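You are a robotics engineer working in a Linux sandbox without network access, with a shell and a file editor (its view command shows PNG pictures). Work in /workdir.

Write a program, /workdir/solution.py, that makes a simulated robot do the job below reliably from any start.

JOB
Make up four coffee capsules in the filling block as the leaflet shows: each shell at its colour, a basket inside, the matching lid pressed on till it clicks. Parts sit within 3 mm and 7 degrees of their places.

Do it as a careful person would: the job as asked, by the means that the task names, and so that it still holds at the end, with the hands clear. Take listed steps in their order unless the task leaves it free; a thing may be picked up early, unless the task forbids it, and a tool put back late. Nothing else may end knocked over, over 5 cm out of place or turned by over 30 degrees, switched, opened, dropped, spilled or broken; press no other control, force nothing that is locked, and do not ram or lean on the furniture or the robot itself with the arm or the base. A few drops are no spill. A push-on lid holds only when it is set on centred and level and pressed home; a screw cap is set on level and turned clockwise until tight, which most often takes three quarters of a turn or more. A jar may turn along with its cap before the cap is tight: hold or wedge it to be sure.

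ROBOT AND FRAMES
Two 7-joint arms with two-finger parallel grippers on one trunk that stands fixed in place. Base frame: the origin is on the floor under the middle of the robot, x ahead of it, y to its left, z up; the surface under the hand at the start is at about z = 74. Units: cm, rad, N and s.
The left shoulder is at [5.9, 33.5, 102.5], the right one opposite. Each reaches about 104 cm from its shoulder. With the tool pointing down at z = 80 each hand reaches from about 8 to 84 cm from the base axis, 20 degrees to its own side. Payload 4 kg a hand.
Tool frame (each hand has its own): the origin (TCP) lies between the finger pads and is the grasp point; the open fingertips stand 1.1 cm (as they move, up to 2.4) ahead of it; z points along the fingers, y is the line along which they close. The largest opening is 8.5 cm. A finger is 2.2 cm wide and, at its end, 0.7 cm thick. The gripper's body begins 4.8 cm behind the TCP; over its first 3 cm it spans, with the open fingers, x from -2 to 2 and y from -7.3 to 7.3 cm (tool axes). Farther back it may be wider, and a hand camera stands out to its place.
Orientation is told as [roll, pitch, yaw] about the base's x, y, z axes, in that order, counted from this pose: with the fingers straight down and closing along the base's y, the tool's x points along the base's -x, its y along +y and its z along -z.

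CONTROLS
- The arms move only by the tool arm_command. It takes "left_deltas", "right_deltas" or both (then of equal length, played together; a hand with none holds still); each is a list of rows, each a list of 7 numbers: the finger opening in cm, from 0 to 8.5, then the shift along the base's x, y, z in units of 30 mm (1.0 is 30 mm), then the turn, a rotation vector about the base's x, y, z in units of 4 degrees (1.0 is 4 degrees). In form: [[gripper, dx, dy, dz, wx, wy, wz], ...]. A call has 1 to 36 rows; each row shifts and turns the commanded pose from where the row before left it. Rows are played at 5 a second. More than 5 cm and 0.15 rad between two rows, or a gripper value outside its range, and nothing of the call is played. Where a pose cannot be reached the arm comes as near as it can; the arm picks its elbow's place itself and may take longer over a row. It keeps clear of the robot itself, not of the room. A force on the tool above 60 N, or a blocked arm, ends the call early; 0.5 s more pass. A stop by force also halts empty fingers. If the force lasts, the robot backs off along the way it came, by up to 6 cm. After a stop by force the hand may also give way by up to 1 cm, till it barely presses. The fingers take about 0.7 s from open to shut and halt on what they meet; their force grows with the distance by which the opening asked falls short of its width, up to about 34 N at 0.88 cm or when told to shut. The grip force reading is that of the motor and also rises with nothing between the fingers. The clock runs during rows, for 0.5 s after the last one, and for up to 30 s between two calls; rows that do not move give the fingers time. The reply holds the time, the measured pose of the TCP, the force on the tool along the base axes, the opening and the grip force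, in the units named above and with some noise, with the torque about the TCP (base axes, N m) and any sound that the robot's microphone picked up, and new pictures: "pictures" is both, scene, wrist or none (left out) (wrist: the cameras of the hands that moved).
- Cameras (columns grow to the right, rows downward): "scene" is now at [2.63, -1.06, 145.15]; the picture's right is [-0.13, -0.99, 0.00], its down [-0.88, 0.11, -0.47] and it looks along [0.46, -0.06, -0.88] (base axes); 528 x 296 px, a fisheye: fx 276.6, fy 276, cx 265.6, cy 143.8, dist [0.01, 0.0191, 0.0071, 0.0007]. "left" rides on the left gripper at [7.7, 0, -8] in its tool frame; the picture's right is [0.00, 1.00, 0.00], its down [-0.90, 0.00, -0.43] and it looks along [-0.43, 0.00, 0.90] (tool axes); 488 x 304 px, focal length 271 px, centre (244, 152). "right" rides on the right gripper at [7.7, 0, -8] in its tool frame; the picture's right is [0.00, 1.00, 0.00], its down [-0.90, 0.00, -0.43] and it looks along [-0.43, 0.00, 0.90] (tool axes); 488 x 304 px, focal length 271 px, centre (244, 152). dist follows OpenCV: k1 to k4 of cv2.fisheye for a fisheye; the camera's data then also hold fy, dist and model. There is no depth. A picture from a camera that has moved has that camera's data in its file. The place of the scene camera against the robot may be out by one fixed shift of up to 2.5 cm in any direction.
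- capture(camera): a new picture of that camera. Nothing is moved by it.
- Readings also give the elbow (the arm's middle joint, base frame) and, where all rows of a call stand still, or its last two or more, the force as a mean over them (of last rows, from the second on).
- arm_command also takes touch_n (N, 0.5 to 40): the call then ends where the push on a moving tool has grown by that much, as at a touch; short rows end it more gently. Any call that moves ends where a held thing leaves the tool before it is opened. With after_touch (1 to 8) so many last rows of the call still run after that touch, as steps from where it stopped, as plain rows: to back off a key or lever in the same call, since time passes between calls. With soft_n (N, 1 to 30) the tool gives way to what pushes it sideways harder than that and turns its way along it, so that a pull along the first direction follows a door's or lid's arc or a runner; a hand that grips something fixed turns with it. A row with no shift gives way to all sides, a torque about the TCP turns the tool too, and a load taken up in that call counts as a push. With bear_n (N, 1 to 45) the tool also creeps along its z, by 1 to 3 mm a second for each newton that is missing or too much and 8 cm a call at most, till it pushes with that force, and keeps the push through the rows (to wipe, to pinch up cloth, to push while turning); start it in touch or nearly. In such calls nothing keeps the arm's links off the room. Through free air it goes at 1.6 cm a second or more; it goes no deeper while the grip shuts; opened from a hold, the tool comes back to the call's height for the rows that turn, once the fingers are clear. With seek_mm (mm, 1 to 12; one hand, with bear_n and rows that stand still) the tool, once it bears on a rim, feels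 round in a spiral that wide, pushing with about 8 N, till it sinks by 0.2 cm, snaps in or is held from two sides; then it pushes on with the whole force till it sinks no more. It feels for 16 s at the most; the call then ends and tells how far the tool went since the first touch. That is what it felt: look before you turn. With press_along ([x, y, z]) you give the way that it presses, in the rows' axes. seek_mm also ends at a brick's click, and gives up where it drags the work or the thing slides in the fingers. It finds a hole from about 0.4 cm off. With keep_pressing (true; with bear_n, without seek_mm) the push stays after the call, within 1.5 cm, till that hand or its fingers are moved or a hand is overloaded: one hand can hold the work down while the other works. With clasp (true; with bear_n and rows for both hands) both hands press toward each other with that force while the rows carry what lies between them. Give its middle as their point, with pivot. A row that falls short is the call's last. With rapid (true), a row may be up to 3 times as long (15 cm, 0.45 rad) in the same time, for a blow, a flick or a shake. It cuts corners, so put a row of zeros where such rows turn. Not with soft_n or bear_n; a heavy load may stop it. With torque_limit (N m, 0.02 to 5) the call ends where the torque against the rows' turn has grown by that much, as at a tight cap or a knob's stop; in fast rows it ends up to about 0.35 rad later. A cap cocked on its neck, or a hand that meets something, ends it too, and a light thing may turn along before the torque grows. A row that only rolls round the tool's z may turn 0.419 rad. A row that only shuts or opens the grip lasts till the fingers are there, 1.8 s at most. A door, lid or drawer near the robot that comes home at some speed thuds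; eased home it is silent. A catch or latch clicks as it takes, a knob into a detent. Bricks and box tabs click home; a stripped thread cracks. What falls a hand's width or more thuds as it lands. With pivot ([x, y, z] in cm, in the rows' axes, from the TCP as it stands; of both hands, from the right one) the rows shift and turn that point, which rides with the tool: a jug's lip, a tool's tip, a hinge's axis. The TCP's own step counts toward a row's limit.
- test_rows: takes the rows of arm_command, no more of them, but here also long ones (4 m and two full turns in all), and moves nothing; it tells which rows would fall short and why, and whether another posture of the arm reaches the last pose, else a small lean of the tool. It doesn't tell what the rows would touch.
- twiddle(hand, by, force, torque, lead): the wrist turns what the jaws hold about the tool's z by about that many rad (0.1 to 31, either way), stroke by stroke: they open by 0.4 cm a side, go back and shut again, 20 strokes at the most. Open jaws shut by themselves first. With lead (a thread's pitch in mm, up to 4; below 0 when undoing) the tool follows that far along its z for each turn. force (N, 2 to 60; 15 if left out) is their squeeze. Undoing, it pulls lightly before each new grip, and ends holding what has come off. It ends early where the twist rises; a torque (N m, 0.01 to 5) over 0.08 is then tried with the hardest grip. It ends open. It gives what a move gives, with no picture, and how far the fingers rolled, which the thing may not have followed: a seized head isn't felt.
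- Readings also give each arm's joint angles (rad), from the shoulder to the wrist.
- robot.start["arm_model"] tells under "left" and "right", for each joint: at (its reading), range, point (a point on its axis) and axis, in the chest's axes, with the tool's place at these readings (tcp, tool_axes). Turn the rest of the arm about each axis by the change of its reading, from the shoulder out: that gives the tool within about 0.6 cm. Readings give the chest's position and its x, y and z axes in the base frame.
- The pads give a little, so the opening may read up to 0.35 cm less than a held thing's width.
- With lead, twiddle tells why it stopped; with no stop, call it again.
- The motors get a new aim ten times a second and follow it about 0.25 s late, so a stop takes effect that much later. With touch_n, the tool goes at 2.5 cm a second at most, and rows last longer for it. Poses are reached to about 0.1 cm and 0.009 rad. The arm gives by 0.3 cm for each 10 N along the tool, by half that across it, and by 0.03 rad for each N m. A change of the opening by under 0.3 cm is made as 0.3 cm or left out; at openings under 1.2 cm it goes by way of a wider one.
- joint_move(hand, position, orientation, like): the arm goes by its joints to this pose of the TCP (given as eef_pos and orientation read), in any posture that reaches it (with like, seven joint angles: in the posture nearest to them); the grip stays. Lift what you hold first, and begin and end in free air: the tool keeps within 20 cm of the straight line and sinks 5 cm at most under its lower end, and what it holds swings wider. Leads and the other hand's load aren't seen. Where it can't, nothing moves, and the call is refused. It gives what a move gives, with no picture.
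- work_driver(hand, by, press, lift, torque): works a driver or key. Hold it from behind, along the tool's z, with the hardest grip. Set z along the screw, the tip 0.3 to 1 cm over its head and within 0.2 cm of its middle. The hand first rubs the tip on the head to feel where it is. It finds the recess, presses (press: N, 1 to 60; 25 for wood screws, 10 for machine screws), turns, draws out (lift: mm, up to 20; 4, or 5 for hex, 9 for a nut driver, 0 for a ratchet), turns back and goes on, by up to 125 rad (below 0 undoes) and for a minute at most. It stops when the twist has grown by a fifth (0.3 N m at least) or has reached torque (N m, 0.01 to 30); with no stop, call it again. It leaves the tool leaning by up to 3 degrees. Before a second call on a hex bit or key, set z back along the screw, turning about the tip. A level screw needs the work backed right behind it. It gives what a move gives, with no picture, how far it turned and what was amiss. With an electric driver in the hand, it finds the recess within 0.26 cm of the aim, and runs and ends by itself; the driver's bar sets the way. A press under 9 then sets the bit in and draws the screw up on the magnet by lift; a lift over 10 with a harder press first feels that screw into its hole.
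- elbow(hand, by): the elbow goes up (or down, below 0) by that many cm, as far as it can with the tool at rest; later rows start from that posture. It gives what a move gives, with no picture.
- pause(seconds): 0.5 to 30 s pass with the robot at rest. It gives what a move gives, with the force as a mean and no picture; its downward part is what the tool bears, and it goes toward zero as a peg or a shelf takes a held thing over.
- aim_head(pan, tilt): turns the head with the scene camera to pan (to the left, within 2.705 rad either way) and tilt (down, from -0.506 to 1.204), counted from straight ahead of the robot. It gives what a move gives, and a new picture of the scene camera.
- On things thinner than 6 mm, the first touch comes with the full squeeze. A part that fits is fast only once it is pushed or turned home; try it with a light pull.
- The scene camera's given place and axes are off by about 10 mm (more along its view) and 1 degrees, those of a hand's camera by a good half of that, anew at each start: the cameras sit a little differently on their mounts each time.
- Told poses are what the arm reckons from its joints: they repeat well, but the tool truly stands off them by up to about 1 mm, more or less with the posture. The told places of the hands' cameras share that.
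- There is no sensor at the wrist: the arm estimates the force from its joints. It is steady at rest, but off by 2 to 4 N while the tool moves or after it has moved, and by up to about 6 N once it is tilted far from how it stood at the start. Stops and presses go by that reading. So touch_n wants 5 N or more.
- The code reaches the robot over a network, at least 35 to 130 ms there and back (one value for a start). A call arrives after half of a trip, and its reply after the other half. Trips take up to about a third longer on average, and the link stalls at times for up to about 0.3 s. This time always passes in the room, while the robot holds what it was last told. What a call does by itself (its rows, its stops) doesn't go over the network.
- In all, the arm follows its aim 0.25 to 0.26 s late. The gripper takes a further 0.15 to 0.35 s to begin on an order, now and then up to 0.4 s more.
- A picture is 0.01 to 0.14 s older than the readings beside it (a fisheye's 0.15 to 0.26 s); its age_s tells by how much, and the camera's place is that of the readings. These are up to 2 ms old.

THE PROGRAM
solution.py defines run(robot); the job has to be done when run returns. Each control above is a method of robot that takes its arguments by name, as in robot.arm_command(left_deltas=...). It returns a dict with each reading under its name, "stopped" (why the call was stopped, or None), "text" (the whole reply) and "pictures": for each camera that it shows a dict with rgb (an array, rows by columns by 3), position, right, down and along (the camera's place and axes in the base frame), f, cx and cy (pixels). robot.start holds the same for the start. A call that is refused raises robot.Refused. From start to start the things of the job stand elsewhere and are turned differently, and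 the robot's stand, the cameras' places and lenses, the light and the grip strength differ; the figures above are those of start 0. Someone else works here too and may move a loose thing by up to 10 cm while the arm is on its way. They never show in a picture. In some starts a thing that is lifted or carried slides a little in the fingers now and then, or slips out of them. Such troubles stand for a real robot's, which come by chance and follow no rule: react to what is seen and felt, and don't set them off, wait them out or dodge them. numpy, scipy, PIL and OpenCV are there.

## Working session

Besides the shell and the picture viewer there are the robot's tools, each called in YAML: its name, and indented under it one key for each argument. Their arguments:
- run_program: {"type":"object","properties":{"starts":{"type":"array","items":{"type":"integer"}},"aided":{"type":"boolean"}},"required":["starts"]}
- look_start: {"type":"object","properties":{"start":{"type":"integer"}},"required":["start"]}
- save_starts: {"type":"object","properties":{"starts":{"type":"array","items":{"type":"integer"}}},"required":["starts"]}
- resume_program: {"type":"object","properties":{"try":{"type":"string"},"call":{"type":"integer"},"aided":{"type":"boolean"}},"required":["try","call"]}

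Start 0 reads:
time: 0.0
left_eef_pos: [51.3, 17.75, 99.12]
left_orientation: [0.002, 0.002, 0.0]
left_contact_force: [0.0, 0.0, 0.0]
left_ft_torque: [0.0, 0.0, 0.0]
left_finger_gap: 8.51
left_gripper_force: 0.1
left_joint angles: [-0.105, 0.545, -0.703, 1.442, 0.356, 1.288, 2.515]
left_elbow: [27.19, 35.99, 138.68]
right_eef_pos: [48.08, -25.34, 100.24]
right_orientation: [0.0, 0.0, 0.0]
right_contact_force: [0.0, 0.0, 0.0]
right_ft_torque: [0.0, 0.0, 0.0]
right_finger_gap: 8.51
right_gripper_force: 0.0
right_joint angles: [-0.562, 0.609, -1.225, 1.587, 0.583, 1.361, 2.412]
right_elbow: [25.48, -46.4, 137.29]
chest position: [-0.0, -0.02, 102.46]
chest axes: [[1.0, 0.0004, 0.0], [-0.0004, 1.0, 0.0], [0.0, 0.0, 1.0]]
head pan, tilt: [-0.129, 1.084]
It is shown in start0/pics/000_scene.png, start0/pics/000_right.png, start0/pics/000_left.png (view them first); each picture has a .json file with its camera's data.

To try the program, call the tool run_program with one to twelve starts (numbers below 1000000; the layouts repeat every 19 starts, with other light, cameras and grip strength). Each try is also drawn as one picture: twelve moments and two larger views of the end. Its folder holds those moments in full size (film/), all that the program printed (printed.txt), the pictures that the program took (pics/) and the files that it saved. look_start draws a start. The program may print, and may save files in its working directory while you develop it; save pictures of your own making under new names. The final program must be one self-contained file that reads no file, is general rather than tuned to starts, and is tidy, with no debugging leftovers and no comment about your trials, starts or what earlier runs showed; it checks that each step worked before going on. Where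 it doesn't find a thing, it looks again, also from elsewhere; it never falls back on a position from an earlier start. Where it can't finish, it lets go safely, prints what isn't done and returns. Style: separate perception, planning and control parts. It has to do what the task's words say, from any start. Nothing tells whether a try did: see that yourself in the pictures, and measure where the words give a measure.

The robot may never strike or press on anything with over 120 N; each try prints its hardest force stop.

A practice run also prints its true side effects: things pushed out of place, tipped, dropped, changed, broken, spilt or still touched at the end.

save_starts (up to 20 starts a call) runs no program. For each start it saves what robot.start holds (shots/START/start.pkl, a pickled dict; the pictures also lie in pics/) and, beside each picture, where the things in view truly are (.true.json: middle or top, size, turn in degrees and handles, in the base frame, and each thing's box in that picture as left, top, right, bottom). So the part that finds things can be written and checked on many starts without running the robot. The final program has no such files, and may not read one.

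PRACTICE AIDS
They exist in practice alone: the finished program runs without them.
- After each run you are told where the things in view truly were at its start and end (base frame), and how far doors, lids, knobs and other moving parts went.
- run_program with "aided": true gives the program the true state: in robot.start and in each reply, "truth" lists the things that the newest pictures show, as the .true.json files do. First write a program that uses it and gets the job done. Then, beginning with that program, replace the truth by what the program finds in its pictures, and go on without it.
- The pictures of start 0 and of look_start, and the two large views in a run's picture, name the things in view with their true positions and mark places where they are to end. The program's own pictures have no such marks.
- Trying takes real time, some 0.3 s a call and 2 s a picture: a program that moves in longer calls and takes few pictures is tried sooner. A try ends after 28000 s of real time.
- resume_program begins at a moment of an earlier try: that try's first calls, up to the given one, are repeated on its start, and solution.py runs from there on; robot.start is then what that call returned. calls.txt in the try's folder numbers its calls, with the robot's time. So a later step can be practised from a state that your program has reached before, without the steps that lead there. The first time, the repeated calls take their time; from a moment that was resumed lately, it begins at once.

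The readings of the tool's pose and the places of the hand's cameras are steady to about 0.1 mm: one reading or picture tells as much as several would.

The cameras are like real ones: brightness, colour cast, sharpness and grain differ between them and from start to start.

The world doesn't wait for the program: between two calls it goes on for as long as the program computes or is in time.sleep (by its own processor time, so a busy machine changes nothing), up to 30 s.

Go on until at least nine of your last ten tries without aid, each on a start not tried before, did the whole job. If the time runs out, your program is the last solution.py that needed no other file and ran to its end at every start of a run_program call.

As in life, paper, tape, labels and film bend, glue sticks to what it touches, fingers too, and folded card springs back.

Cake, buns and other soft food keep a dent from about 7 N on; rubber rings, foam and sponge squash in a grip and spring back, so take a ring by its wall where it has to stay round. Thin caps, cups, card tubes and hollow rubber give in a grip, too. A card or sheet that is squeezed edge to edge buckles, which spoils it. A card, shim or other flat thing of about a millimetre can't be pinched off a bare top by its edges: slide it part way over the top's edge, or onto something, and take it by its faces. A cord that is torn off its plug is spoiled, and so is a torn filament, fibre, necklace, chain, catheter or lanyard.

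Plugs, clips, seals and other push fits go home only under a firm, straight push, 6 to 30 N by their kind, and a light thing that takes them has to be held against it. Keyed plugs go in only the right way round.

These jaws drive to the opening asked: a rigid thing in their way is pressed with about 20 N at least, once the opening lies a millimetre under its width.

```bash
cd /workdir; ls -laR . | head -50; cat start0/pics/*.json
```

```text
.:
total 16
drwxr-xr-x  4 agent agent 4096 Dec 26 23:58 .
drwxr-xr-x 22 root  root  4096 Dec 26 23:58 ..
drwxr-xr-x  2 agent agent 4096 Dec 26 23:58 pics
drwxr-xr-x  3 agent agent 4096 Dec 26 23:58 start0

./pics:
total 8
drwxr-xr-x 2 agent agent 4096 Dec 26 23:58 .
drwxr-xr-x 4 agent agent 4096 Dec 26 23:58 ..

./start0:
total 12
drwxr-xr-x 3 agent agent 4096 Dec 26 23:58 .
drwxr-xr-x 4 agent agent 4096 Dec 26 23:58 ..
drwxr-xr-x 2 agent agent 4096 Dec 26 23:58 pics

./start0/pics:
total 648
drwxr-xr-x 2 agent agent   4096 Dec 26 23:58 .
drwxr-xr-x 3 agent agent   4096 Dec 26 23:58 ..
-rw-r--r-- 1 agent agent    189 Jan  1  1970 000_left.json
-rw-r--r-- 1 agent agent 208233 Jan  1  1970 000_left.png
-rw-r--r-- 1 agent agent    193 Jan  1  1970 000_right.json
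-rw-r--r-- 1 agent agent 188099 Jan  1  1970 000_right.png
-rw-r--r-- 1 agent agent    265 Jan  1  1970 000_scene.json
-rw-r--r-- 1 agent agent 245409 Jan  1  1970 000_scene.png
{"position": [43.7, 17.79, 107.05], "right": [-0.0011, 1.0, 0.0021], "down": [0.9028, 0.0, 0.4301], "along": [0.4301, 0.0023, -0.9028], "f": 271.4, "cx": 244.0, "cy": 152.0, "age_s": 0.051}{"position": [40.41, -25.42, 108.25], "right": [-0.0007, 1.0, 0.0016], "down": [0.9018, -0.0001, 0.432], "along": [0.432, 0.0018, -0.9018], "f": 271.4, "cx": 244.0, "cy": 152.0, "age_s": 0.051}{"position": [2.63, -1.06, 145.15], "right": [-0.1283, -0.9917, 0.0], "down": [-0.8766, 0.1134, -0.4678], "along": [0.4639, -0.06, -0.8839], "f": 276.6, "cx": 265.6, "cy": 143.8, "fy": 276.0, "dist": [0.01, 0.0191, 0.0071, 0.0007], "model": "fisheye", "age_s": 0.2}
```

View /workdir/start0/pics/000_scene.png

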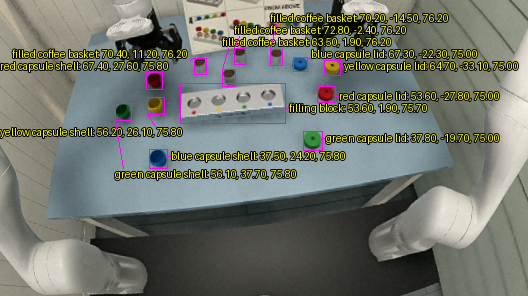

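View /workdir/start0/pics/000_right.png

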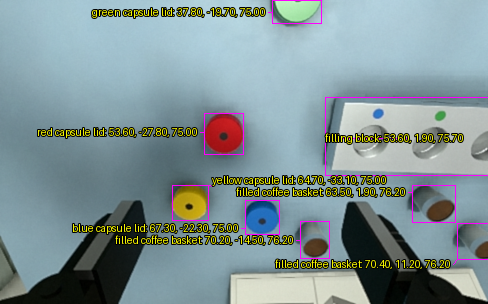

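View /workdir/start0/pics/000_left.png

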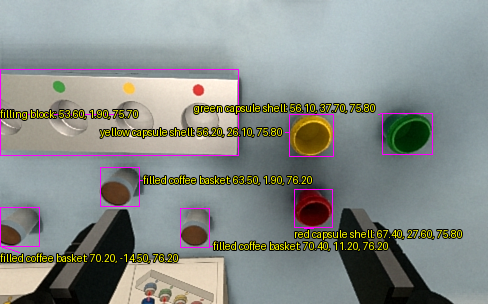

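save_starts:
  starts: [0,1,2,3,4,5,6,7,8,9,10,11,12,13,14,15,16,17,18]

```text
shots/0: start.pkl, pics/000_scene.true.json, pics/000_right.true.json, pics/000_left.true.json
shots/1: start.pkl, pics/000_scene.true.json, pics/000_right.true.json, pics/000_left.true.json
shots/2: start.pkl, pics/000_scene.true.json, pics/000_right.true.json, pics/000_left.true.json
shots/3: start.pkl, pics/000_scene.true.json, pics/000_right.true.json, pics/000_left.true.json
shots/4: start.pkl, pics/000_scene.true.json, pics/000_right.true.json, pics/000_left.true.json
shots/5: start.pkl, pics/000_scene.true.json, pics/000_right.true.json, pics/000_left.true.json
shots/6: start.pkl, pics/000_scene.true.json, pics/000_right.true.json, pics/000_left.true.json
shots/7: start.pkl, pics/000_scene.true.json, pics/000_right.true.json, pics/000_left.true.json
shots/8: start.pkl, pics/000_scene.true.json, pics/000_right.true.json, pics/000_left.true.json
shots/9: start.pkl, pics/000_scene.true.json, pics/000_right.true.json, pics/000_left.true.json
shots/10: start.pkl, pics/000_scene.true.json, pics/000_right.true.json, pics/000_left.true.json
shots/11: start.pkl, pics/000_scene.true.json, pics/000_right.true.json, pics/000_left.true.json
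shots/12: start.pkl, pics/000_scene.true.json, pics/000_right.true.json, pics/000_left.true.json
shots/13: start.pkl, pics/000_scene.true.json, pics/000_right.true.json, pics/000_left.true.json
shots/14: start.pkl, pics/000_scene.true.json, pics/000_right.true.json, pics/000_left.true.json
shots/15: start.pkl, pics/000_scene.true.json, pics/000_right.true.json, pics/000_left.true.json
shots/16: start.pkl, pics/000_scene.true.json, pics/000_right.true.json, pics/000_left.true.json
shots/17: start.pkl, pics/000_scene.true.json, pics/000_right.true.json, pics/000_left.true.json
shots/18: start.pkl, pics/000_scene.true.json, pics/000_right.true.json, pics/000_left.true.json
```

look_start:
  start: 1

```text
time: 0.0
left_eef_pos: [46.43, 28.3, 107.09]
left_orientation: [0.0, 0.0, 0.002]
left_contact_force: [0.0, 0.0, 0.0]
left_ft_torque: [0.0, 0.0, 0.0]
left_finger_gap: 8.52
left_gripper_force: 0.0
left_joint angles: [-0.595, 0.398, -1.042, 1.485, 0.344, 1.454, 2.688]
left_elbow: [18.61, 42.61, 141.5]
right_eef_pos: [43.76, -14.13, 104.92]
right_orientation: [0.0, 0.002, 0.002]
right_contact_force: [0.0, 0.0, 0.0]
right_ft_torque: [0.0, 0.0, 0.0]
right_finger_gap: 8.52
right_gripper_force: 0.1
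right_joint angles: [-0.005, 0.349, -0.66, 1.501, 0.216, 1.367, 2.473]
right_elbow: [20.0, -33.79, 142.11]
chest position: [0.01, 0.0, 102.48]
chest axes: [[1.0, 0.0, 0.0], [0.0, 1.0, 0.0], [0.0, 0.0, 1.0]]
head pan, tilt: [-0.295, 0.628]
pictures: runs/002_start1/pics/000_scene.png, runs/002_start1/pics/000_right.png, runs/002_start1/pics/000_left.png
```

```bash
cd /workdir; ls shots/0 shots/0/pics; for c in scene left right; do cat shots/0/pics/000_$c.true.json; echo; done; python -c "
import pickle
s=pickle.load(open('shots/0/start.pkl','rb'))
for k,v in s.items():
    if k=='pictures':
        for c,p in v.items(): print(c,{a:(b.shape if a=='rgb' else b) for a,b in p.items()})
    else: print(k,repr(v))
"; nproc; free -g; python -c "import cv2,scipy,numpy;print(cv2.__version__,scipy.__version__,numpy.__version__)"; pip list 2>/dev/null
```

```text
shots/0:
pics
start.pkl

shots/0/pics:
000_left.json
000_left.png
000_left.true.json
000_right.json
000_right.png
000_right.true.json
000_scene.json
000_scene.png
000_scene.true.json
{"time_s": 0.0, "things": [{"name": "filling block", "centre": [53.6, 1.9, 75.7], "size": [31.0, 9.0, 3.4], "yaw": -91.0, "tilt": 0, "foot_top_z": [74.0, 77.4], "box": [180, 83, 285, 123]}, {"name": "red capsule shell", "centre": [67.4, 27.6, 75.8], "size": [5.1, 5.1, 3.6], "yaw": -67.0, "tilt": 0, "foot_top_z": [74.0, 77.6], "box": [146, 72, 162, 89]}, {"name": "filled coffee basket", "centre": [70.4, 11.2, 76.2], "size": [3.9, 3.9, 4.3], "yaw": -30.0, "tilt": 0, "foot_top_z": [74.0, 78.3], "box": [194, 58, 206, 74]}, {"name": "yellow capsule shell", "centre": [56.2, 26.1, 75.8], "size": [5.1, 5.1, 3.6], "yaw": -11.0, "tilt": 0, "foot_top_z": [74.0, 77.6], "box": [147, 97, 164, 114]}, {"name": "filled coffee basket", "centre": [63.5, 1.9, 76.2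], "size": [3.9, 3.9, 4.3], "yaw": 45.0, "tilt": 0, "foot_top_z": [74.0, 78.3], "box": [222, 69, 235, 86]}, {"name": "green capsule shell", "centre": [56.1, 37.7, 75.8], "size": [5.1, 5.1, 3.6], "yaw": -93.0, "tilt": 0, "foot_top_z": [74.0, 77.6], "box": [115, 103, 131, 120]}, {"name": "filled coffee basket", "centre": [72.8, -2.4, 76.2], "size": [3.9, 3.9, 4.3], "yaw": -63.0, "tilt": 0, "foot_top_z": [74.0, 78.3], "box": [234, 48, 245, 64]}, {"name": "blue capsule shell", "centre": [37.5, 24.2, 75.8], "size": [5.1, 5.1, 3.6], "yaw": 18.0, "tilt": 0, "foot_top_z": [74.0, 77.6], "box": [149, 149, 167, 168]}, {"name": "filled coffee basket", "centre": [70.2, -14.5, 76.2], "size": [3.9, 3.9, 4.3], "yaw": -112.0, "tilt": 0, "foot_top_z": [74.0, 78.3], "box": [270, 49, 282, 65]}, {"name": "red capsule lid", "centre": [53.6, -27.8, 75.0], "size": [5.1, 5.1, 2.0], "yaw": 85.0, "tilt": 0, "foot_top_z": [74.0, 75.9], "box": [317, 86, 335, 102]}, {"name": "yellow capsule lid", "centre": [64.7, -33.1, 75.0], "size": [5.1, 5.1, 2.0], "yaw": 121.0, "tilt": 0, "foot_top_z": [74.0, 75.9], "box": [324, 60, 340, 75]}, {"name": "green capsule lid", "centre": [37.8, -19.7, 75.0], "size": [5.1, 5.1, 2.0], "yaw": -91.0, "tilt": 0, "foot_top_z": [74.0, 75.9], "box": [303, 131, 322, 150]}, {"name": "blue capsule lid", "centre": [67.3, -22.3, 75.0], "size": [5.1, 5.1, 2.0], "yaw": -48.0, "tilt": 0, "foot_top_z": [74.0, 75.9], "box": [293, 57, 307, 71]}]}
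{"time_s": 0.0, "things": [{"name": "filling block", "centre": [53.6, 1.9, 75.7], "size": [31.0, 9.0, 3.4], "yaw": -91.0, "tilt": 0, "foot_top_z": [74.0, 77.4], "box": [0, 69, 238, 155]}, {"name": "red capsule shell", "centre": [67.4, 27.6, 75.8], "size": [5.1, 5.1, 3.6], "yaw": -67.0, "tilt": 0, "foot_top_z": [74.0, 77.6], "box": [294, 189, 332, 227]}, {"name": "filled coffee basket", "centre": [70.4, 11.2, 76.2], "size": [3.9, 3.9, 4.3], "yaw": -30.0, "tilt": 0, "foot_top_z": [74.0, 78.3], "box": [180, 208, 209, 247]}, {"name": "yellow capsule shell", "centre": [56.2, 26.1, 75.8], "size": [5.1, 5.1, 3.6], "yaw": -11.0, "tilt": 0, "foot_top_z": [74.0, 77.6], "box": [289, 114, 333, 156]}, {"name": "filled coffee basket", "centre": [63.5, 1.9, 76.2], "size": [3.9, 3.9, 4.3], "yaw": 45.0, "tilt": 0, "foot_top_z": [74.0, 78.3], "box": [100, 167, 139, 206]}, {"name": "green capsule shell", "centre": [56.1, 37.7, 75.8], "size": [5.1, 5.1, 3.6], "yaw": -93.0, "tilt": 0, "foot_top_z": [74.0, 77.6], "box": [382, 113, 432, 154]}, {"name": "filled coffee basket", "centre": [72.8, -2.4, 76.2], "size": [3.9, 3.9, 4.3], "yaw": -63.0, "tilt": 0, "foot_top_z": [74.0, 78.3]}, {"name": "blue capsule shell", "centre": [37.5, 24.2, 75.8], "size": [5.1, 5.1, 3.6], "yaw": 18.0, "tilt": 0, "foot_top_z": [74.0, 77.6]}, {"name": "filled coffee basket", "centre": [70.2, -14.5, 76.2], "size": [3.9, 3.9, 4.3], "yaw": -112.0, "tilt": 0, "foot_top_z": [74.0, 78.3], "box": [0, 207, 39, 246]}, {"name": "red capsule lid", "centre": [53.6, -27.8, 75.0], "size": [5.1, 5.1, 2.0], "yaw": 85.0, "tilt": 0, "foot_top_z": [74.0, 75.9]}, {"name": "yellow capsule lid", "centre": [64.7, -33.1, 75.0], "size": [5.1, 5.1, 2.0], "yaw": 121.0, "tilt": 0, "foot_top_z": [74.0, 75.9]}, {"name": "green capsule lid", "centre":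 [37.8, -19.7, 75.0], "size": [5.1, 5.1, 2.0], "yaw": -91.0, "tilt": 0, "foot_top_z": [74.0, 75.9]}, {"name": "blue capsule lid", "centre": [67.3, -22.3, 75.0], "size": [5.1, 5.1, 2.0], "yaw": -48.0, "tilt": 0, "foot_top_z": [74.0, 75.9]}]}
{"time_s": 0.0, "things": [{"name": "filling block", "centre": [53.6, 1.9, 75.7], "size": [31.0, 9.0, 3.4], "yaw": -91.0, "tilt": 0, "foot_top_z": [74.0, 77.4], "box": [325, 97, 488, 175]}, {"name": "red capsule shell", "centre": [67.4, 27.6, 75.8], "size": [5.1, 5.1, 3.6], "yaw": -67.0, "tilt": 0, "foot_top_z": [74.0, 77.6]}, {"name": "filled coffee basket", "centre": [70.4, 11.2, 76.2], "size": [3.9, 3.9, 4.3], "yaw": -30.0, "tilt": 0, "foot_top_z": [74.0, 78.3], "box": [457, 223, 488, 259]}, {"name": "yellow capsule shell", "centre": [56.2, 26.1, 75.8], "size": [5.1, 5.1, 3.6], "yaw": -11.0, "tilt": 0, "foot_top_z": [74.0, 77.6]}, {"name": "filled coffee basket", "centre": [63.5, 1.9, 76.2], "size": [3.9, 3.9, 4.3], "yaw": 45.0, "tilt": 0, "foot_top_z": [74.0, 78.3], "box": [412, 185, 455, 222]}, {"name": "green capsule shell", "centre": [56.1, 37.7, 75.8], "size": [5.1, 5.1, 3.6], "yaw": -93.0, "tilt": 0, "foot_top_z": [74.0, 77.6]}, {"name": "filled coffee basket", "centre": [72.8, -2.4, 76.2], "size": [3.9, 3.9, 4.3], "yaw": -63.0, "tilt": 0, "foot_top_z": [74.0, 78.3]}, {"name": "blue capsule shell", "centre": [37.5, 24.2, 75.8], "size": [5.1, 5.1, 3.6], "yaw": 18.0, "tilt": 0, "foot_top_z": [74.0, 77.6]}, {"name": "filled coffee basket", "centre": [70.2, -14.5, 76.2], "size": [3.9, 3.9, 4.3], "yaw": -112.0, "tilt": 0, "foot_top_z": [74.0, 78.3], "box": [300, 221, 329, 258]}, {"name": "red capsule lid", "centre": [53.6, -27.8, 75.0], "size": [5.1, 5.1, 2.0], "yaw": 85.0, "tilt": 0, "foot_top_z": [74.0, 75.9], "box": [204, 113,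 243, 154]}, {"name": "yellow capsule lid", "centre": [64.7, -33.1, 75.0], "size": [5.1, 5.1, 2.0], "yaw": 121.0, "tilt": 0, "foot_top_z": [74.0, 75.9], "box": [172, 185, 208, 220]}, {"name": "green capsule lid", "centre": [37.8, -19.7, 75.0], "size": [5.1, 5.1, 2.0], "yaw": -91.0, "tilt": 0, "foot_top_z": [74.0, 75.9], "box": [272, 0, 321, 23]}, {"name": "blue capsule lid", "centre": [67.3, -22.3, 75.0], "size": [5.1, 5.1, 2.0], "yaw": -48.0, "tilt": 0, "foot_top_z": [74.0, 75.9], "box": [245, 200, 279, 234]}]}
stopped None
text 'time: 0.0\nleft_eef_pos: [51.3, 17.75, 99.12]\nleft_orientation: [0.002, 0.002, 0.0]\nleft_contact_force: [0.0, 0.0, 0.0]\nleft_ft_torque: [0.0, 0.0, 0.0]\nleft_finger_gap: 8.51\nleft_gripper_force: 0.1\nleft_joint angles: [-0.105, 0.545, -0.703, 1.442, 0.356, 1.288, 2.515]\nleft_elbow: [27.19, 35.99, 138.68]\nright_eef_pos: [48.08, -25.34, 100.24]\nright_orientation: [0.0, 0.0, 0.0]\nright_contact_force: [0.0, 0.0, 0.0]\nright_ft_torque: [0.0, 0.0, 0.0]\nright_finger_gap: 8.51\nright_gripper_force: 0.0\nright_joint angles: [-0.562, 0.609, -1.225, 1.587, 0.583, 1.361, 2.412]\nright_elbow: [25.48, -46.4, 137.29]\nchest position: [-0.0, -0.02, 102.46]\nchest axes: [[1.0, 0.0004, 0.0], [-0.0004, 1.0, 0.0], [0.0, 0.0, 1.0]]\nhead pan, tilt: [-0.129, 1.084]'
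time 0.0
left_eef_pos [51.3, 17.75, 99.12]
left_orientation [0.002, 0.002, 0.0]
left_contact_force [0.0, 0.0, 0.0]
left_ft_torque [0.0, 0.0, 0.0]
left_finger_gap 8.51
left_gripper_force 0.1
left_joint angles [-0.105, 0.545, -0.703, 1.442, 0.356, 1.288, 2.515]
left_elbow [27.19, 35.99, 138.68]
right_eef_pos [48.08, -25.34, 100.24]
right_orientation [0.0, 0.0, 0.0]
right_contact_force [0.0, 0.0, 0.0]
right_ft_torque [0.0, 0.0, 0.0]
right_finger_gap 8.51
right_gripper_force 0.0
right_joint angles [-0.562, 0.609, -1.225, 1.587, 0.583, 1.361, 2.412]
right_elbow [25.48, -46.4, 137.29]
chest position [-0.0, -0.02, 102.46]
chest axes [[1.0, 0.0004, 0.0], [-0.0004, 1.0, 0.0], [0.0, 0.0, 1.0]]
head pan, tilt [-0.129, 1.084]
scene {'position': array([  2.63,  -1.06, 145.15]), 'right': array([-0.1283, -0.9917,  0.    ]), 'down': array([-0.8766,  0.1134, -0.4678]), 'along': array([ 0.4639, -0.06  , -0.8839]), 'f': 276.6, 'cx': 265.6, 'cy': 143.8, 'fy': 276.0, 'dist': array([0.01  , 0.0191, 0.0071, 0.0007]), 'model': 'fisheye', 'age_s': 0.2, 'rgb': (296, 528, 3)}
right {'position': array([ 40.41, -25.42, 108.25]), 'right': array([-7.0e-04,  1.0e+00,  1.6e-03]), 'down': array([ 9.018e-01, -1.000e-04,  4.320e-01]), 'along': array([ 0.432 ,  0.0018, -0.9018]), 'f': 271.4, 'cx': 244.0, 'cy': 152.0, 'age_s': 0.051, 'rgb': (304, 488, 3)}
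left {'position': array([ 43.7 ,  17.79, 107.05]), 'right': array([-0.0011,  1.    ,  0.0021]), 'down': array([0.9028, 0.    , 0.4301]), 'along': array([ 0.4301,  0.0023, -0.9028]), 'f': 271.4, 'cx': 244.0, 'cy': 152.0, 'age_s': 0.051, 'rgb': (304, 488, 3)}
arm_model {'left': {'at': [-0.10559, 0.54437, -0.70354, 1.44129, 0.35657, 1.2877, 2.51467], 'range': [[-3.05433, 3.05433], [-2.19911, 2.19911], [-3.05433, 3.05433], [0.03491, 2.53073], [-3.05433, 3.05433], [-2.04204, 2.04204], [-3.05433, 3.05433]], 'point': [[6.0, 33.0, -12.84], [5.94, 33.53, 0.0], [16.71, 35.32, 18.0], [27.24, 35.94, 36.21], [43.15, 23.7, 30.57], [51.37, 17.72, 27.59], [51.34, 17.72, 10.84]], 'axis': [[0.0, 0.0, -1.0], [-0.1054, 0.9944, 0.0], [0.5149, 0.0546, 0.8555], [0.47, 0.8167, -0.335], [0.7774, -0.5627, -0.281], [0.5863, 0.8101, 0.0001], [-0.0013, 0.0011, -1.0]], 'slides': [False, False, False, False, False, False, False], 'tcp': [51.32, 17.74, -3.36], 'tool_axes': [[-1.0, -0.0004, 0.0013], [-0.0004, 1.0, 0.0011], [-0.0013, 0.0011, -1.0]]}, 'right': {'at': [-0.56147, 0.60877, -1.22452, 1.58616, 0.58242, 1.36171, 2.41152], 'range': [[-3.05433, 3.05433], [-2.19911, 2.19911], [-3.05433, 3.05433], [0.03491, 2.53073], [-3.05433, 3.05433], [-2.04204, 2.04204], [-3.05433, 3.05433]], 'point': [[6.0, -33.0, -12.84], [5.71, -33.46, 0.0], [15.56, -40.4, 17.26], [25.44, -46.36, 34.86], [40.34, -32.32, 30.89], [48.05, -25.39, 28.71], [48.05, -25.37, 11.96]], 'axis': [[0.0, 0.0, 1.0], [0.5325, 0.8465, 0.0], [-0.4841, 0.3045, -0.8203], [-0.4725, 0.6981, 0.538], [-0.729, -0.6526, 0.2066], [-0.667, 0.7451, -0.0002], [-0.0008, -0.0005, 1.0]], 'slides': [False, False, False, False, False, False, False], 'tcp': [48.06, -25.36, -2.24], 'tool_axes': [[-1.0, -0.0002, -0.0008], [-0.0002, 1.0, 0.0005], [0.0008, 0.0005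, -1.0]]}}
2
               total        used        free      shared  buff/cache   available
Mem:               3           0           3           0           0           3
Swap:              0           0           0
4.12.0 1.16.1 2.3.5
```

View /workdir/runs/002_start1/pics/000_scene.png

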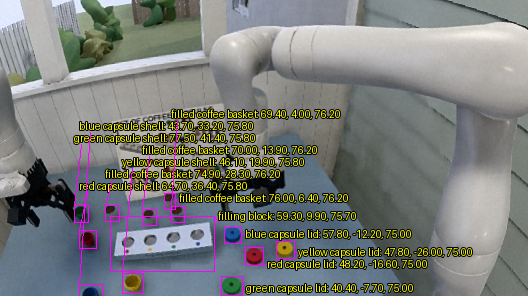

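```bash
cd /workdir; mkdir -p tools view; cat > tools/lay.py <<'E'
import json,pickle,numpy as np,cv2
for s in range(19):
    t={}
    things=json.load(open(f'shots/{s}/pics/000_scene.true.json'))['things']
    st=pickle.load(open(f'shots/{s}/start.pkl','rb'))
    print(s,len(things),st['left_eef_pos'],st['right_eef_pos'],st['head pan, tilt'],st['chest position'], st['left_orientation'])
    for th in things:
        print('    ',th['name'],th['centre'],th['size'],th['yaw'] if 'block' in th['name'] else '',th['foot_top_z'], [k for k in th if k not in('name','centre','size','yaw','tilt','foot_top_z','box')])
E
python tools/lay.py | head -90
python - <<'E'
import pickle,numpy as np,cv2
ims=[]
for s in range(19):
    st=pickle.load(open(f'/workdir/shots/{s}/start.pkl','rb'))
    ims.append(st['pictures']['scene']['rgb'][:,:,::-1])
ims.append(ims[0]*0)
cv2.imwrite('/workdir/view/scenes.png',np.vstack([np.hstack(ims[i:i+4]) for i in range(0,20,4)]))
E
```

```text
0 13 [51.3, 17.75, 99.12] [48.08, -25.34, 100.24] [-0.129, 1.084] [-0.0, -0.02, 102.46] [0.002, 0.002, 0.0]
     filling block [53.6, 1.9, 75.7] [31.0, 9.0, 3.4] -91.0 [74.0, 77.4] []
     red capsule shell [67.4, 27.6, 75.8] [5.1, 5.1, 3.6]  [74.0, 77.6] []
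     filled coffee basket [70.4, 11.2, 76.2] [3.9, 3.9, 4.3]  [74.0, 78.3] []
     yellow capsule shell [56.2, 26.1, 75.8] [5.1, 5.1, 3.6]  [74.0, 77.6] []
     filled coffee basket [63.5, 1.9, 76.2] [3.9, 3.9, 4.3]  [74.0, 78.3] []
     green capsule shell [56.1, 37.7, 75.8] [5.1, 5.1, 3.6]  [74.0, 77.6] []
     filled coffee basket [72.8, -2.4, 76.2] [3.9, 3.9, 4.3]  [74.0, 78.3] []
     blue capsule shell [37.5, 24.2, 75.8] [5.1, 5.1, 3.6]  [74.0, 77.6] []
     filled coffee basket [70.2, -14.5, 76.2] [3.9, 3.9, 4.3]  [74.0, 78.3] []
     red capsule lid [53.6, -27.8, 75.0] [5.1, 5.1, 2.0]  [74.0, 75.9] []
     yellow capsule lid [64.7, -33.1, 75.0] [5.1, 5.1, 2.0]  [74.0, 75.9] []
     green capsule lid [37.8, -19.7, 75.0] [5.1, 5.1, 2.0]  [74.0, 75.9] []
     blue capsule lid [67.3, -22.3, 75.0] [5.1, 5.1, 2.0]  [74.0, 75.9] []
1 13 [46.43, 28.3, 107.09] [43.76, -14.13, 104.92] [-0.295, 0.628] [0.01, 0.0, 102.48] [0.0, 0.0, 0.002]
     filling block [59.3, 9.9, 75.7] [31.0, 9.0, 3.4] -94.0 [74.0, 77.4] []
     red capsule shell [64.7, 36.4, 75.8] [5.1, 5.1, 3.6]  [74.0, 77.6] []
     filled coffee basket [74.9, 28.3, 76.2] [3.9, 3.9, 4.3]  [74.0, 78.3] []
     yellow capsule shell [46.1, 19.9, 75.8] [5.1, 5.1, 3.6]  [74.0, 77.6] []
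     filled coffee basket [70.0, 13.9, 76.2] [3.9, 3.9, 4.3]  [74.0, 78.3] []
     green capsule shell [77.5, 41.4, 75.8] [5.1, 5.1, 3.6]  [74.0, 77.6] []
     filled coffee basket [76.0, 6.4, 76.2] [3.9, 3.9, 4.3]  [74.0, 78.3] []
     blue capsule shell [43.7, 33.2, 75.8] [5.1, 5.1, 3.6]  [74.0, 77.6] []
     filled coffee basket [69.4, 4.0, 76.2] [3.9, 3.9, 4.3]  [74.0, 78.3] []
     red capsule lid [48.2, -16.6, 75.0] [5.1, 5.1, 2.0]  [74.0, 75.9] []
     yellow capsule lid [47.8, -26.0, 75.0] [5.1, 5.1, 2.0]  [74.0, 75.9] []
     green capsule lid [40.4, -7.7, 75.0] [5.1, 5.1, 2.0]  [74.0, 75.9] []
     blue capsule lid [57.8, -12.2, 75.0] [5.1, 5.1, 2.0]  [74.0, 75.9] []
2 14 [46.93, 27.38, 102.9] [53.45, -9.87, 99.93] [0.222, 1.086] [-0.0, -0.0, 102.48] [-0.002, 0.0, -0.004]
     filling block [51.0, 15.7, 75.7] [31.0, 9.0, 3.4] -87.0 [74.0, 77.4] []
     red capsule shell [52.2, 36.1, 75.8] [5.1, 5.1, 3.6]  [74.0, 77.6] []
     filled coffee basket [62.2, 27.6, 76.2] [3.9, 3.9, 4.3]  [74.0, 78.3] []
     yellow capsule shell [36.1, 19.9, 75.8] [5.1, 5.1, 3.6]  [74.0, 77.6] []
     filled coffee basket [70.0, 21.8, 76.2] [3.9, 3.9, 4.3]  [74.0, 78.3] []
     green capsule shell [62.2, 35.0, 75.8] [5.1, 5.1, 3.6]  [74.0, 77.6] []
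     filled coffee basket [62.8, 15.3, 76.2] [3.9, 3.9, 4.3]  [74.0, 78.3] []
     blue capsule shell [43.4, 43.2, 75.8] [5.1, 5.1, 3.6]  [74.0, 77.6] []
     filled coffee basket [63.4, -1.9, 76.2] [3.9, 3.9, 4.3]  [74.0, 78.3] []
     red capsule lid [35.0, -18.3, 75.0] [5.1, 5.1, 2.0]  [74.0, 75.9] []
     yellow capsule lid [63.7, -16.7, 75.0] [5.1, 5.1, 2.0]  [74.0, 75.9] []
     green capsule lid [41.5, -9.1, 75.0] [5.1, 5.1, 2.0]  [74.0, 75.9] []
     blue capsule lid [56.3, -10.5, 75.0] [5.1, 5.1, 2.0]  [74.0, 75.9] []
     leaflet [88.3, 12.9, 87.3] [42.0, 19.3, 26.5]  [74.0, 100.5] []
3 13 [43.27, 15.43, 109.71] [50.17, -21.02, 103.17] [-0.183, 0.787] [0.02, -0.02, 102.47] [0.0, 0.0, 0.0]
     filling block [56.8, 8.6, 75.7] [31.0, 9.0, 3.4] -92.0 [74.0, 77.4] []
     red capsule shell [59.5, 32.6, 75.8] [5.1, 5.1, 3.6]  [74.0, 77.6] []
     filled coffee basket [70.5, 26.2, 76.2] [3.9, 3.9, 4.3]  [74.0, 78.3] []
     yellow capsule shell [41.8, 19.6, 75.8] [5.1, 5.1, 3.6]  [74.0, 77.6] []
     filled coffee basket [67.8, 15.7, 76.2] [3.9, 3.9, 4.3]  [74.0, 78.3] []
     green capsule shell [71.1, 36.5, 75.8] [5.1, 5.1, 3.6]  [74.0, 77.6] []
     filled coffee basket [67.1, 8.6, 76.2] [3.9, 3.9, 4.3]  [74.0, 78.3] []
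     blue capsule shell [59.7, 41.9, 75.8] [5.1, 5.1, 3.6]  [74.0, 77.6] []
     filled coffee basket [68.2, -2.1, 76.2] [3.9, 3.9, 4.3]  [74.0, 78.3] []
     red capsule lid [58.7, -22.1, 75.0] [5.1, 5.1, 2.0]  [74.0, 75.9] []
     yellow capsule lid [54.2, -32.4, 75.0] [5.1, 5.1, 2.0]  [74.0, 75.9] []
     green capsule lid [48.8, -14.6, 75.0] [5.1, 5.1, 2.0]  [74.0, 75.9] []
     blue capsule lid [69.1, -12.8, 75.0] [5.1, 5.1, 2.0]  [74.0, 75.9] []
4 13 [44.71, 10.83, 107.06] [47.75, -25.89, 105.3] [0.372, 1.201] [0.01, -0.0, 102.48] [0.0, -0.002, 0.002]
     filling block [56.5, -0.8, 75.7] [31.0, 9.0, 3.4] -88.0 [74.0, 77.4] []
     red capsule shell [64.6, 27.6, 75.8] [5.1, 5.1, 3.6]  [74.0, 77.6] []
     filled coffee basket [66.9, 8.4, 76.2] [3.9, 3.9, 4.3]  [74.0, 78.3] []
     yellow capsule shell [45.4, 19.2, 75.8] [5.1, 5.1, 3.6]  [74.0, 77.6] []
     filled coffee basket [66.0, 1.7, 76.2] [3.9, 3.9, 4.3]  [74.0, 78.3] []
     green capsule shell [57.5, 36.8, 75.8] [5.1, 5.1, 3.6]  [74.0, 77.6] []
     filled coffee basket [73.5, 0.2, 76.2] [3.9, 3.9, 4.3]  [74.0, 78.3] []
     blue capsule shell [51.5, 28.6, 75.8] [5.1, 5.1, 3.6]  [74.0, 77.6] []
     filled coffee basket [74.0, -7.3, 76.2] [3.9, 3.9, 4.3]  [74.0, 78.3] []
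     red capsule lid [56.8, -26.2, 75.0] [5.1, 5.1, 2.0]  [74.0, 75.9] []
     yellow capsule lid [67.8, -41.9, 75.0] [5.1, 5.1, 2.0]  [74.0, 75.9] []
     green capsule lid [47.6, -26.8, 75.0] [5.1, 5.1, 2.0]  [74.0, 75.9] []
     blue capsule lid [68.6, -14.5, 75.0] [5.1, 5.1, 2.0]  [74.0, 75.9] []
5 13 [48.82, 24.01, 103.64] [49.27, -22.96, 105.25] [0.096, 0.991] [-0.0, 0.0, 102.48] [0.0, -0.002, 0.004]
     filling block [50.7, 5.9, 75.7] [31.0, 9.0, 3.4] -95.0 [74.0, 77.4] []
     red capsule shell [54.9, 28.3, 75.8] [5.1, 5.1, 3.6]  [74.0, 77.6] []
     filled coffee basket [63.6, 18.3, 76.2] [3.9, 3.9, 4.3]  [74.0, 78.3] []
     yellow capsule shell [40.7, 28.8, 75.8] [5.1, 5.1, 3.6]  [74.0, 77.6] []
     filled coffee basket [67.7, 7.2, 76.2] [3.9, 3.9, 4.3]  [74.0, 78.3] []
     green capsule shell [68.6, 36.6, 75.8] [5.1, 5.1, 3.6]  [74.0, 77.6] []
     filled coffee basket [65.6, 0.2, 76.2] [3.9, 3.9, 4.3]  [74.0, 78.3] []
     blue capsule shell [50.4, 46.0, 75.8] [5.1, 5.1, 3.6]  [74.0, 77.6] []
     filled coffee basket [57.4, -16.0, 76.2] [3.9, 3.9, 4.3]  [74.0, 78.3] []
     red capsule lid [49.4, -31.6, 75.0] [5.1, 5.1, 2.0]  [74.0, 75.9] []
     yellow capsule lid [69.6, -19.6, 75.0] [5.1, 5.1, 2.0]  [74.0, 75.9] []
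     green capsule lid [29.2, -13.4, 75.0] [5.1, 5.1, 2.0]  [74.0, 75.9] []
     blue capsule lid [47.8, -18.8, 75.0] [5.1, 5.1, 2.0]  [74.0, 75.9] []
6 14 [53.35, 28.57, 101.43] [42.96, -16.42, 107.88] [0.225, 0.771] [-0.0, 0.0, 102.49] [0.0, 0.0, 0.0]
     filling block [57.3, 13.0, 75.7] [31.0, 9.0, 3.4] 94.0 [74.0, 77.4] []
     red capsule shell [63.9, 36.7, 75.8] [5.1, 5.1, 3.6]  [74.0, 77.6] []
     filled coffee basket [71.7, 27.3, 76.2] [3.9, 3.9, 4.3]  [74.0, 78.3] []
     yellow capsule shell [51.3, 36.6, 75.8] [5.1, 5.1, 3.6]  [74.0, 77.6] []Traceback (most recent call last):
  File "/workdir/tools/lay.py", line 8, in <module>
    print('    ',th['name'],th['centre'],th['size'],th['yaw'] if 'block' in th['name'] else '',th['foot_top_z'], [k for k in th if k not in('name','centre','size','yaw','tilt','foot_top_z','box')])
    ~~~~~^^^^^^^^^^^^^^^^^^^^^^^^^^^^^^^^^^^^^^^^^^^^^^^^^^^^^^^^^^^^^^^^^^^^^^^^^^^^^^^^^^^^^^^^^^^^^^^^^^^^^^^^^^^^^^^^^^^^^^^^^^^^^^^^^^^^^^^^^^^^^^^^^^^^^^^^^^^^^^^^^^^^^^^^^^^^^^^^^^^^^^^^^^^^
BrokenPipeError: [Errno 32] Broken pipe
```

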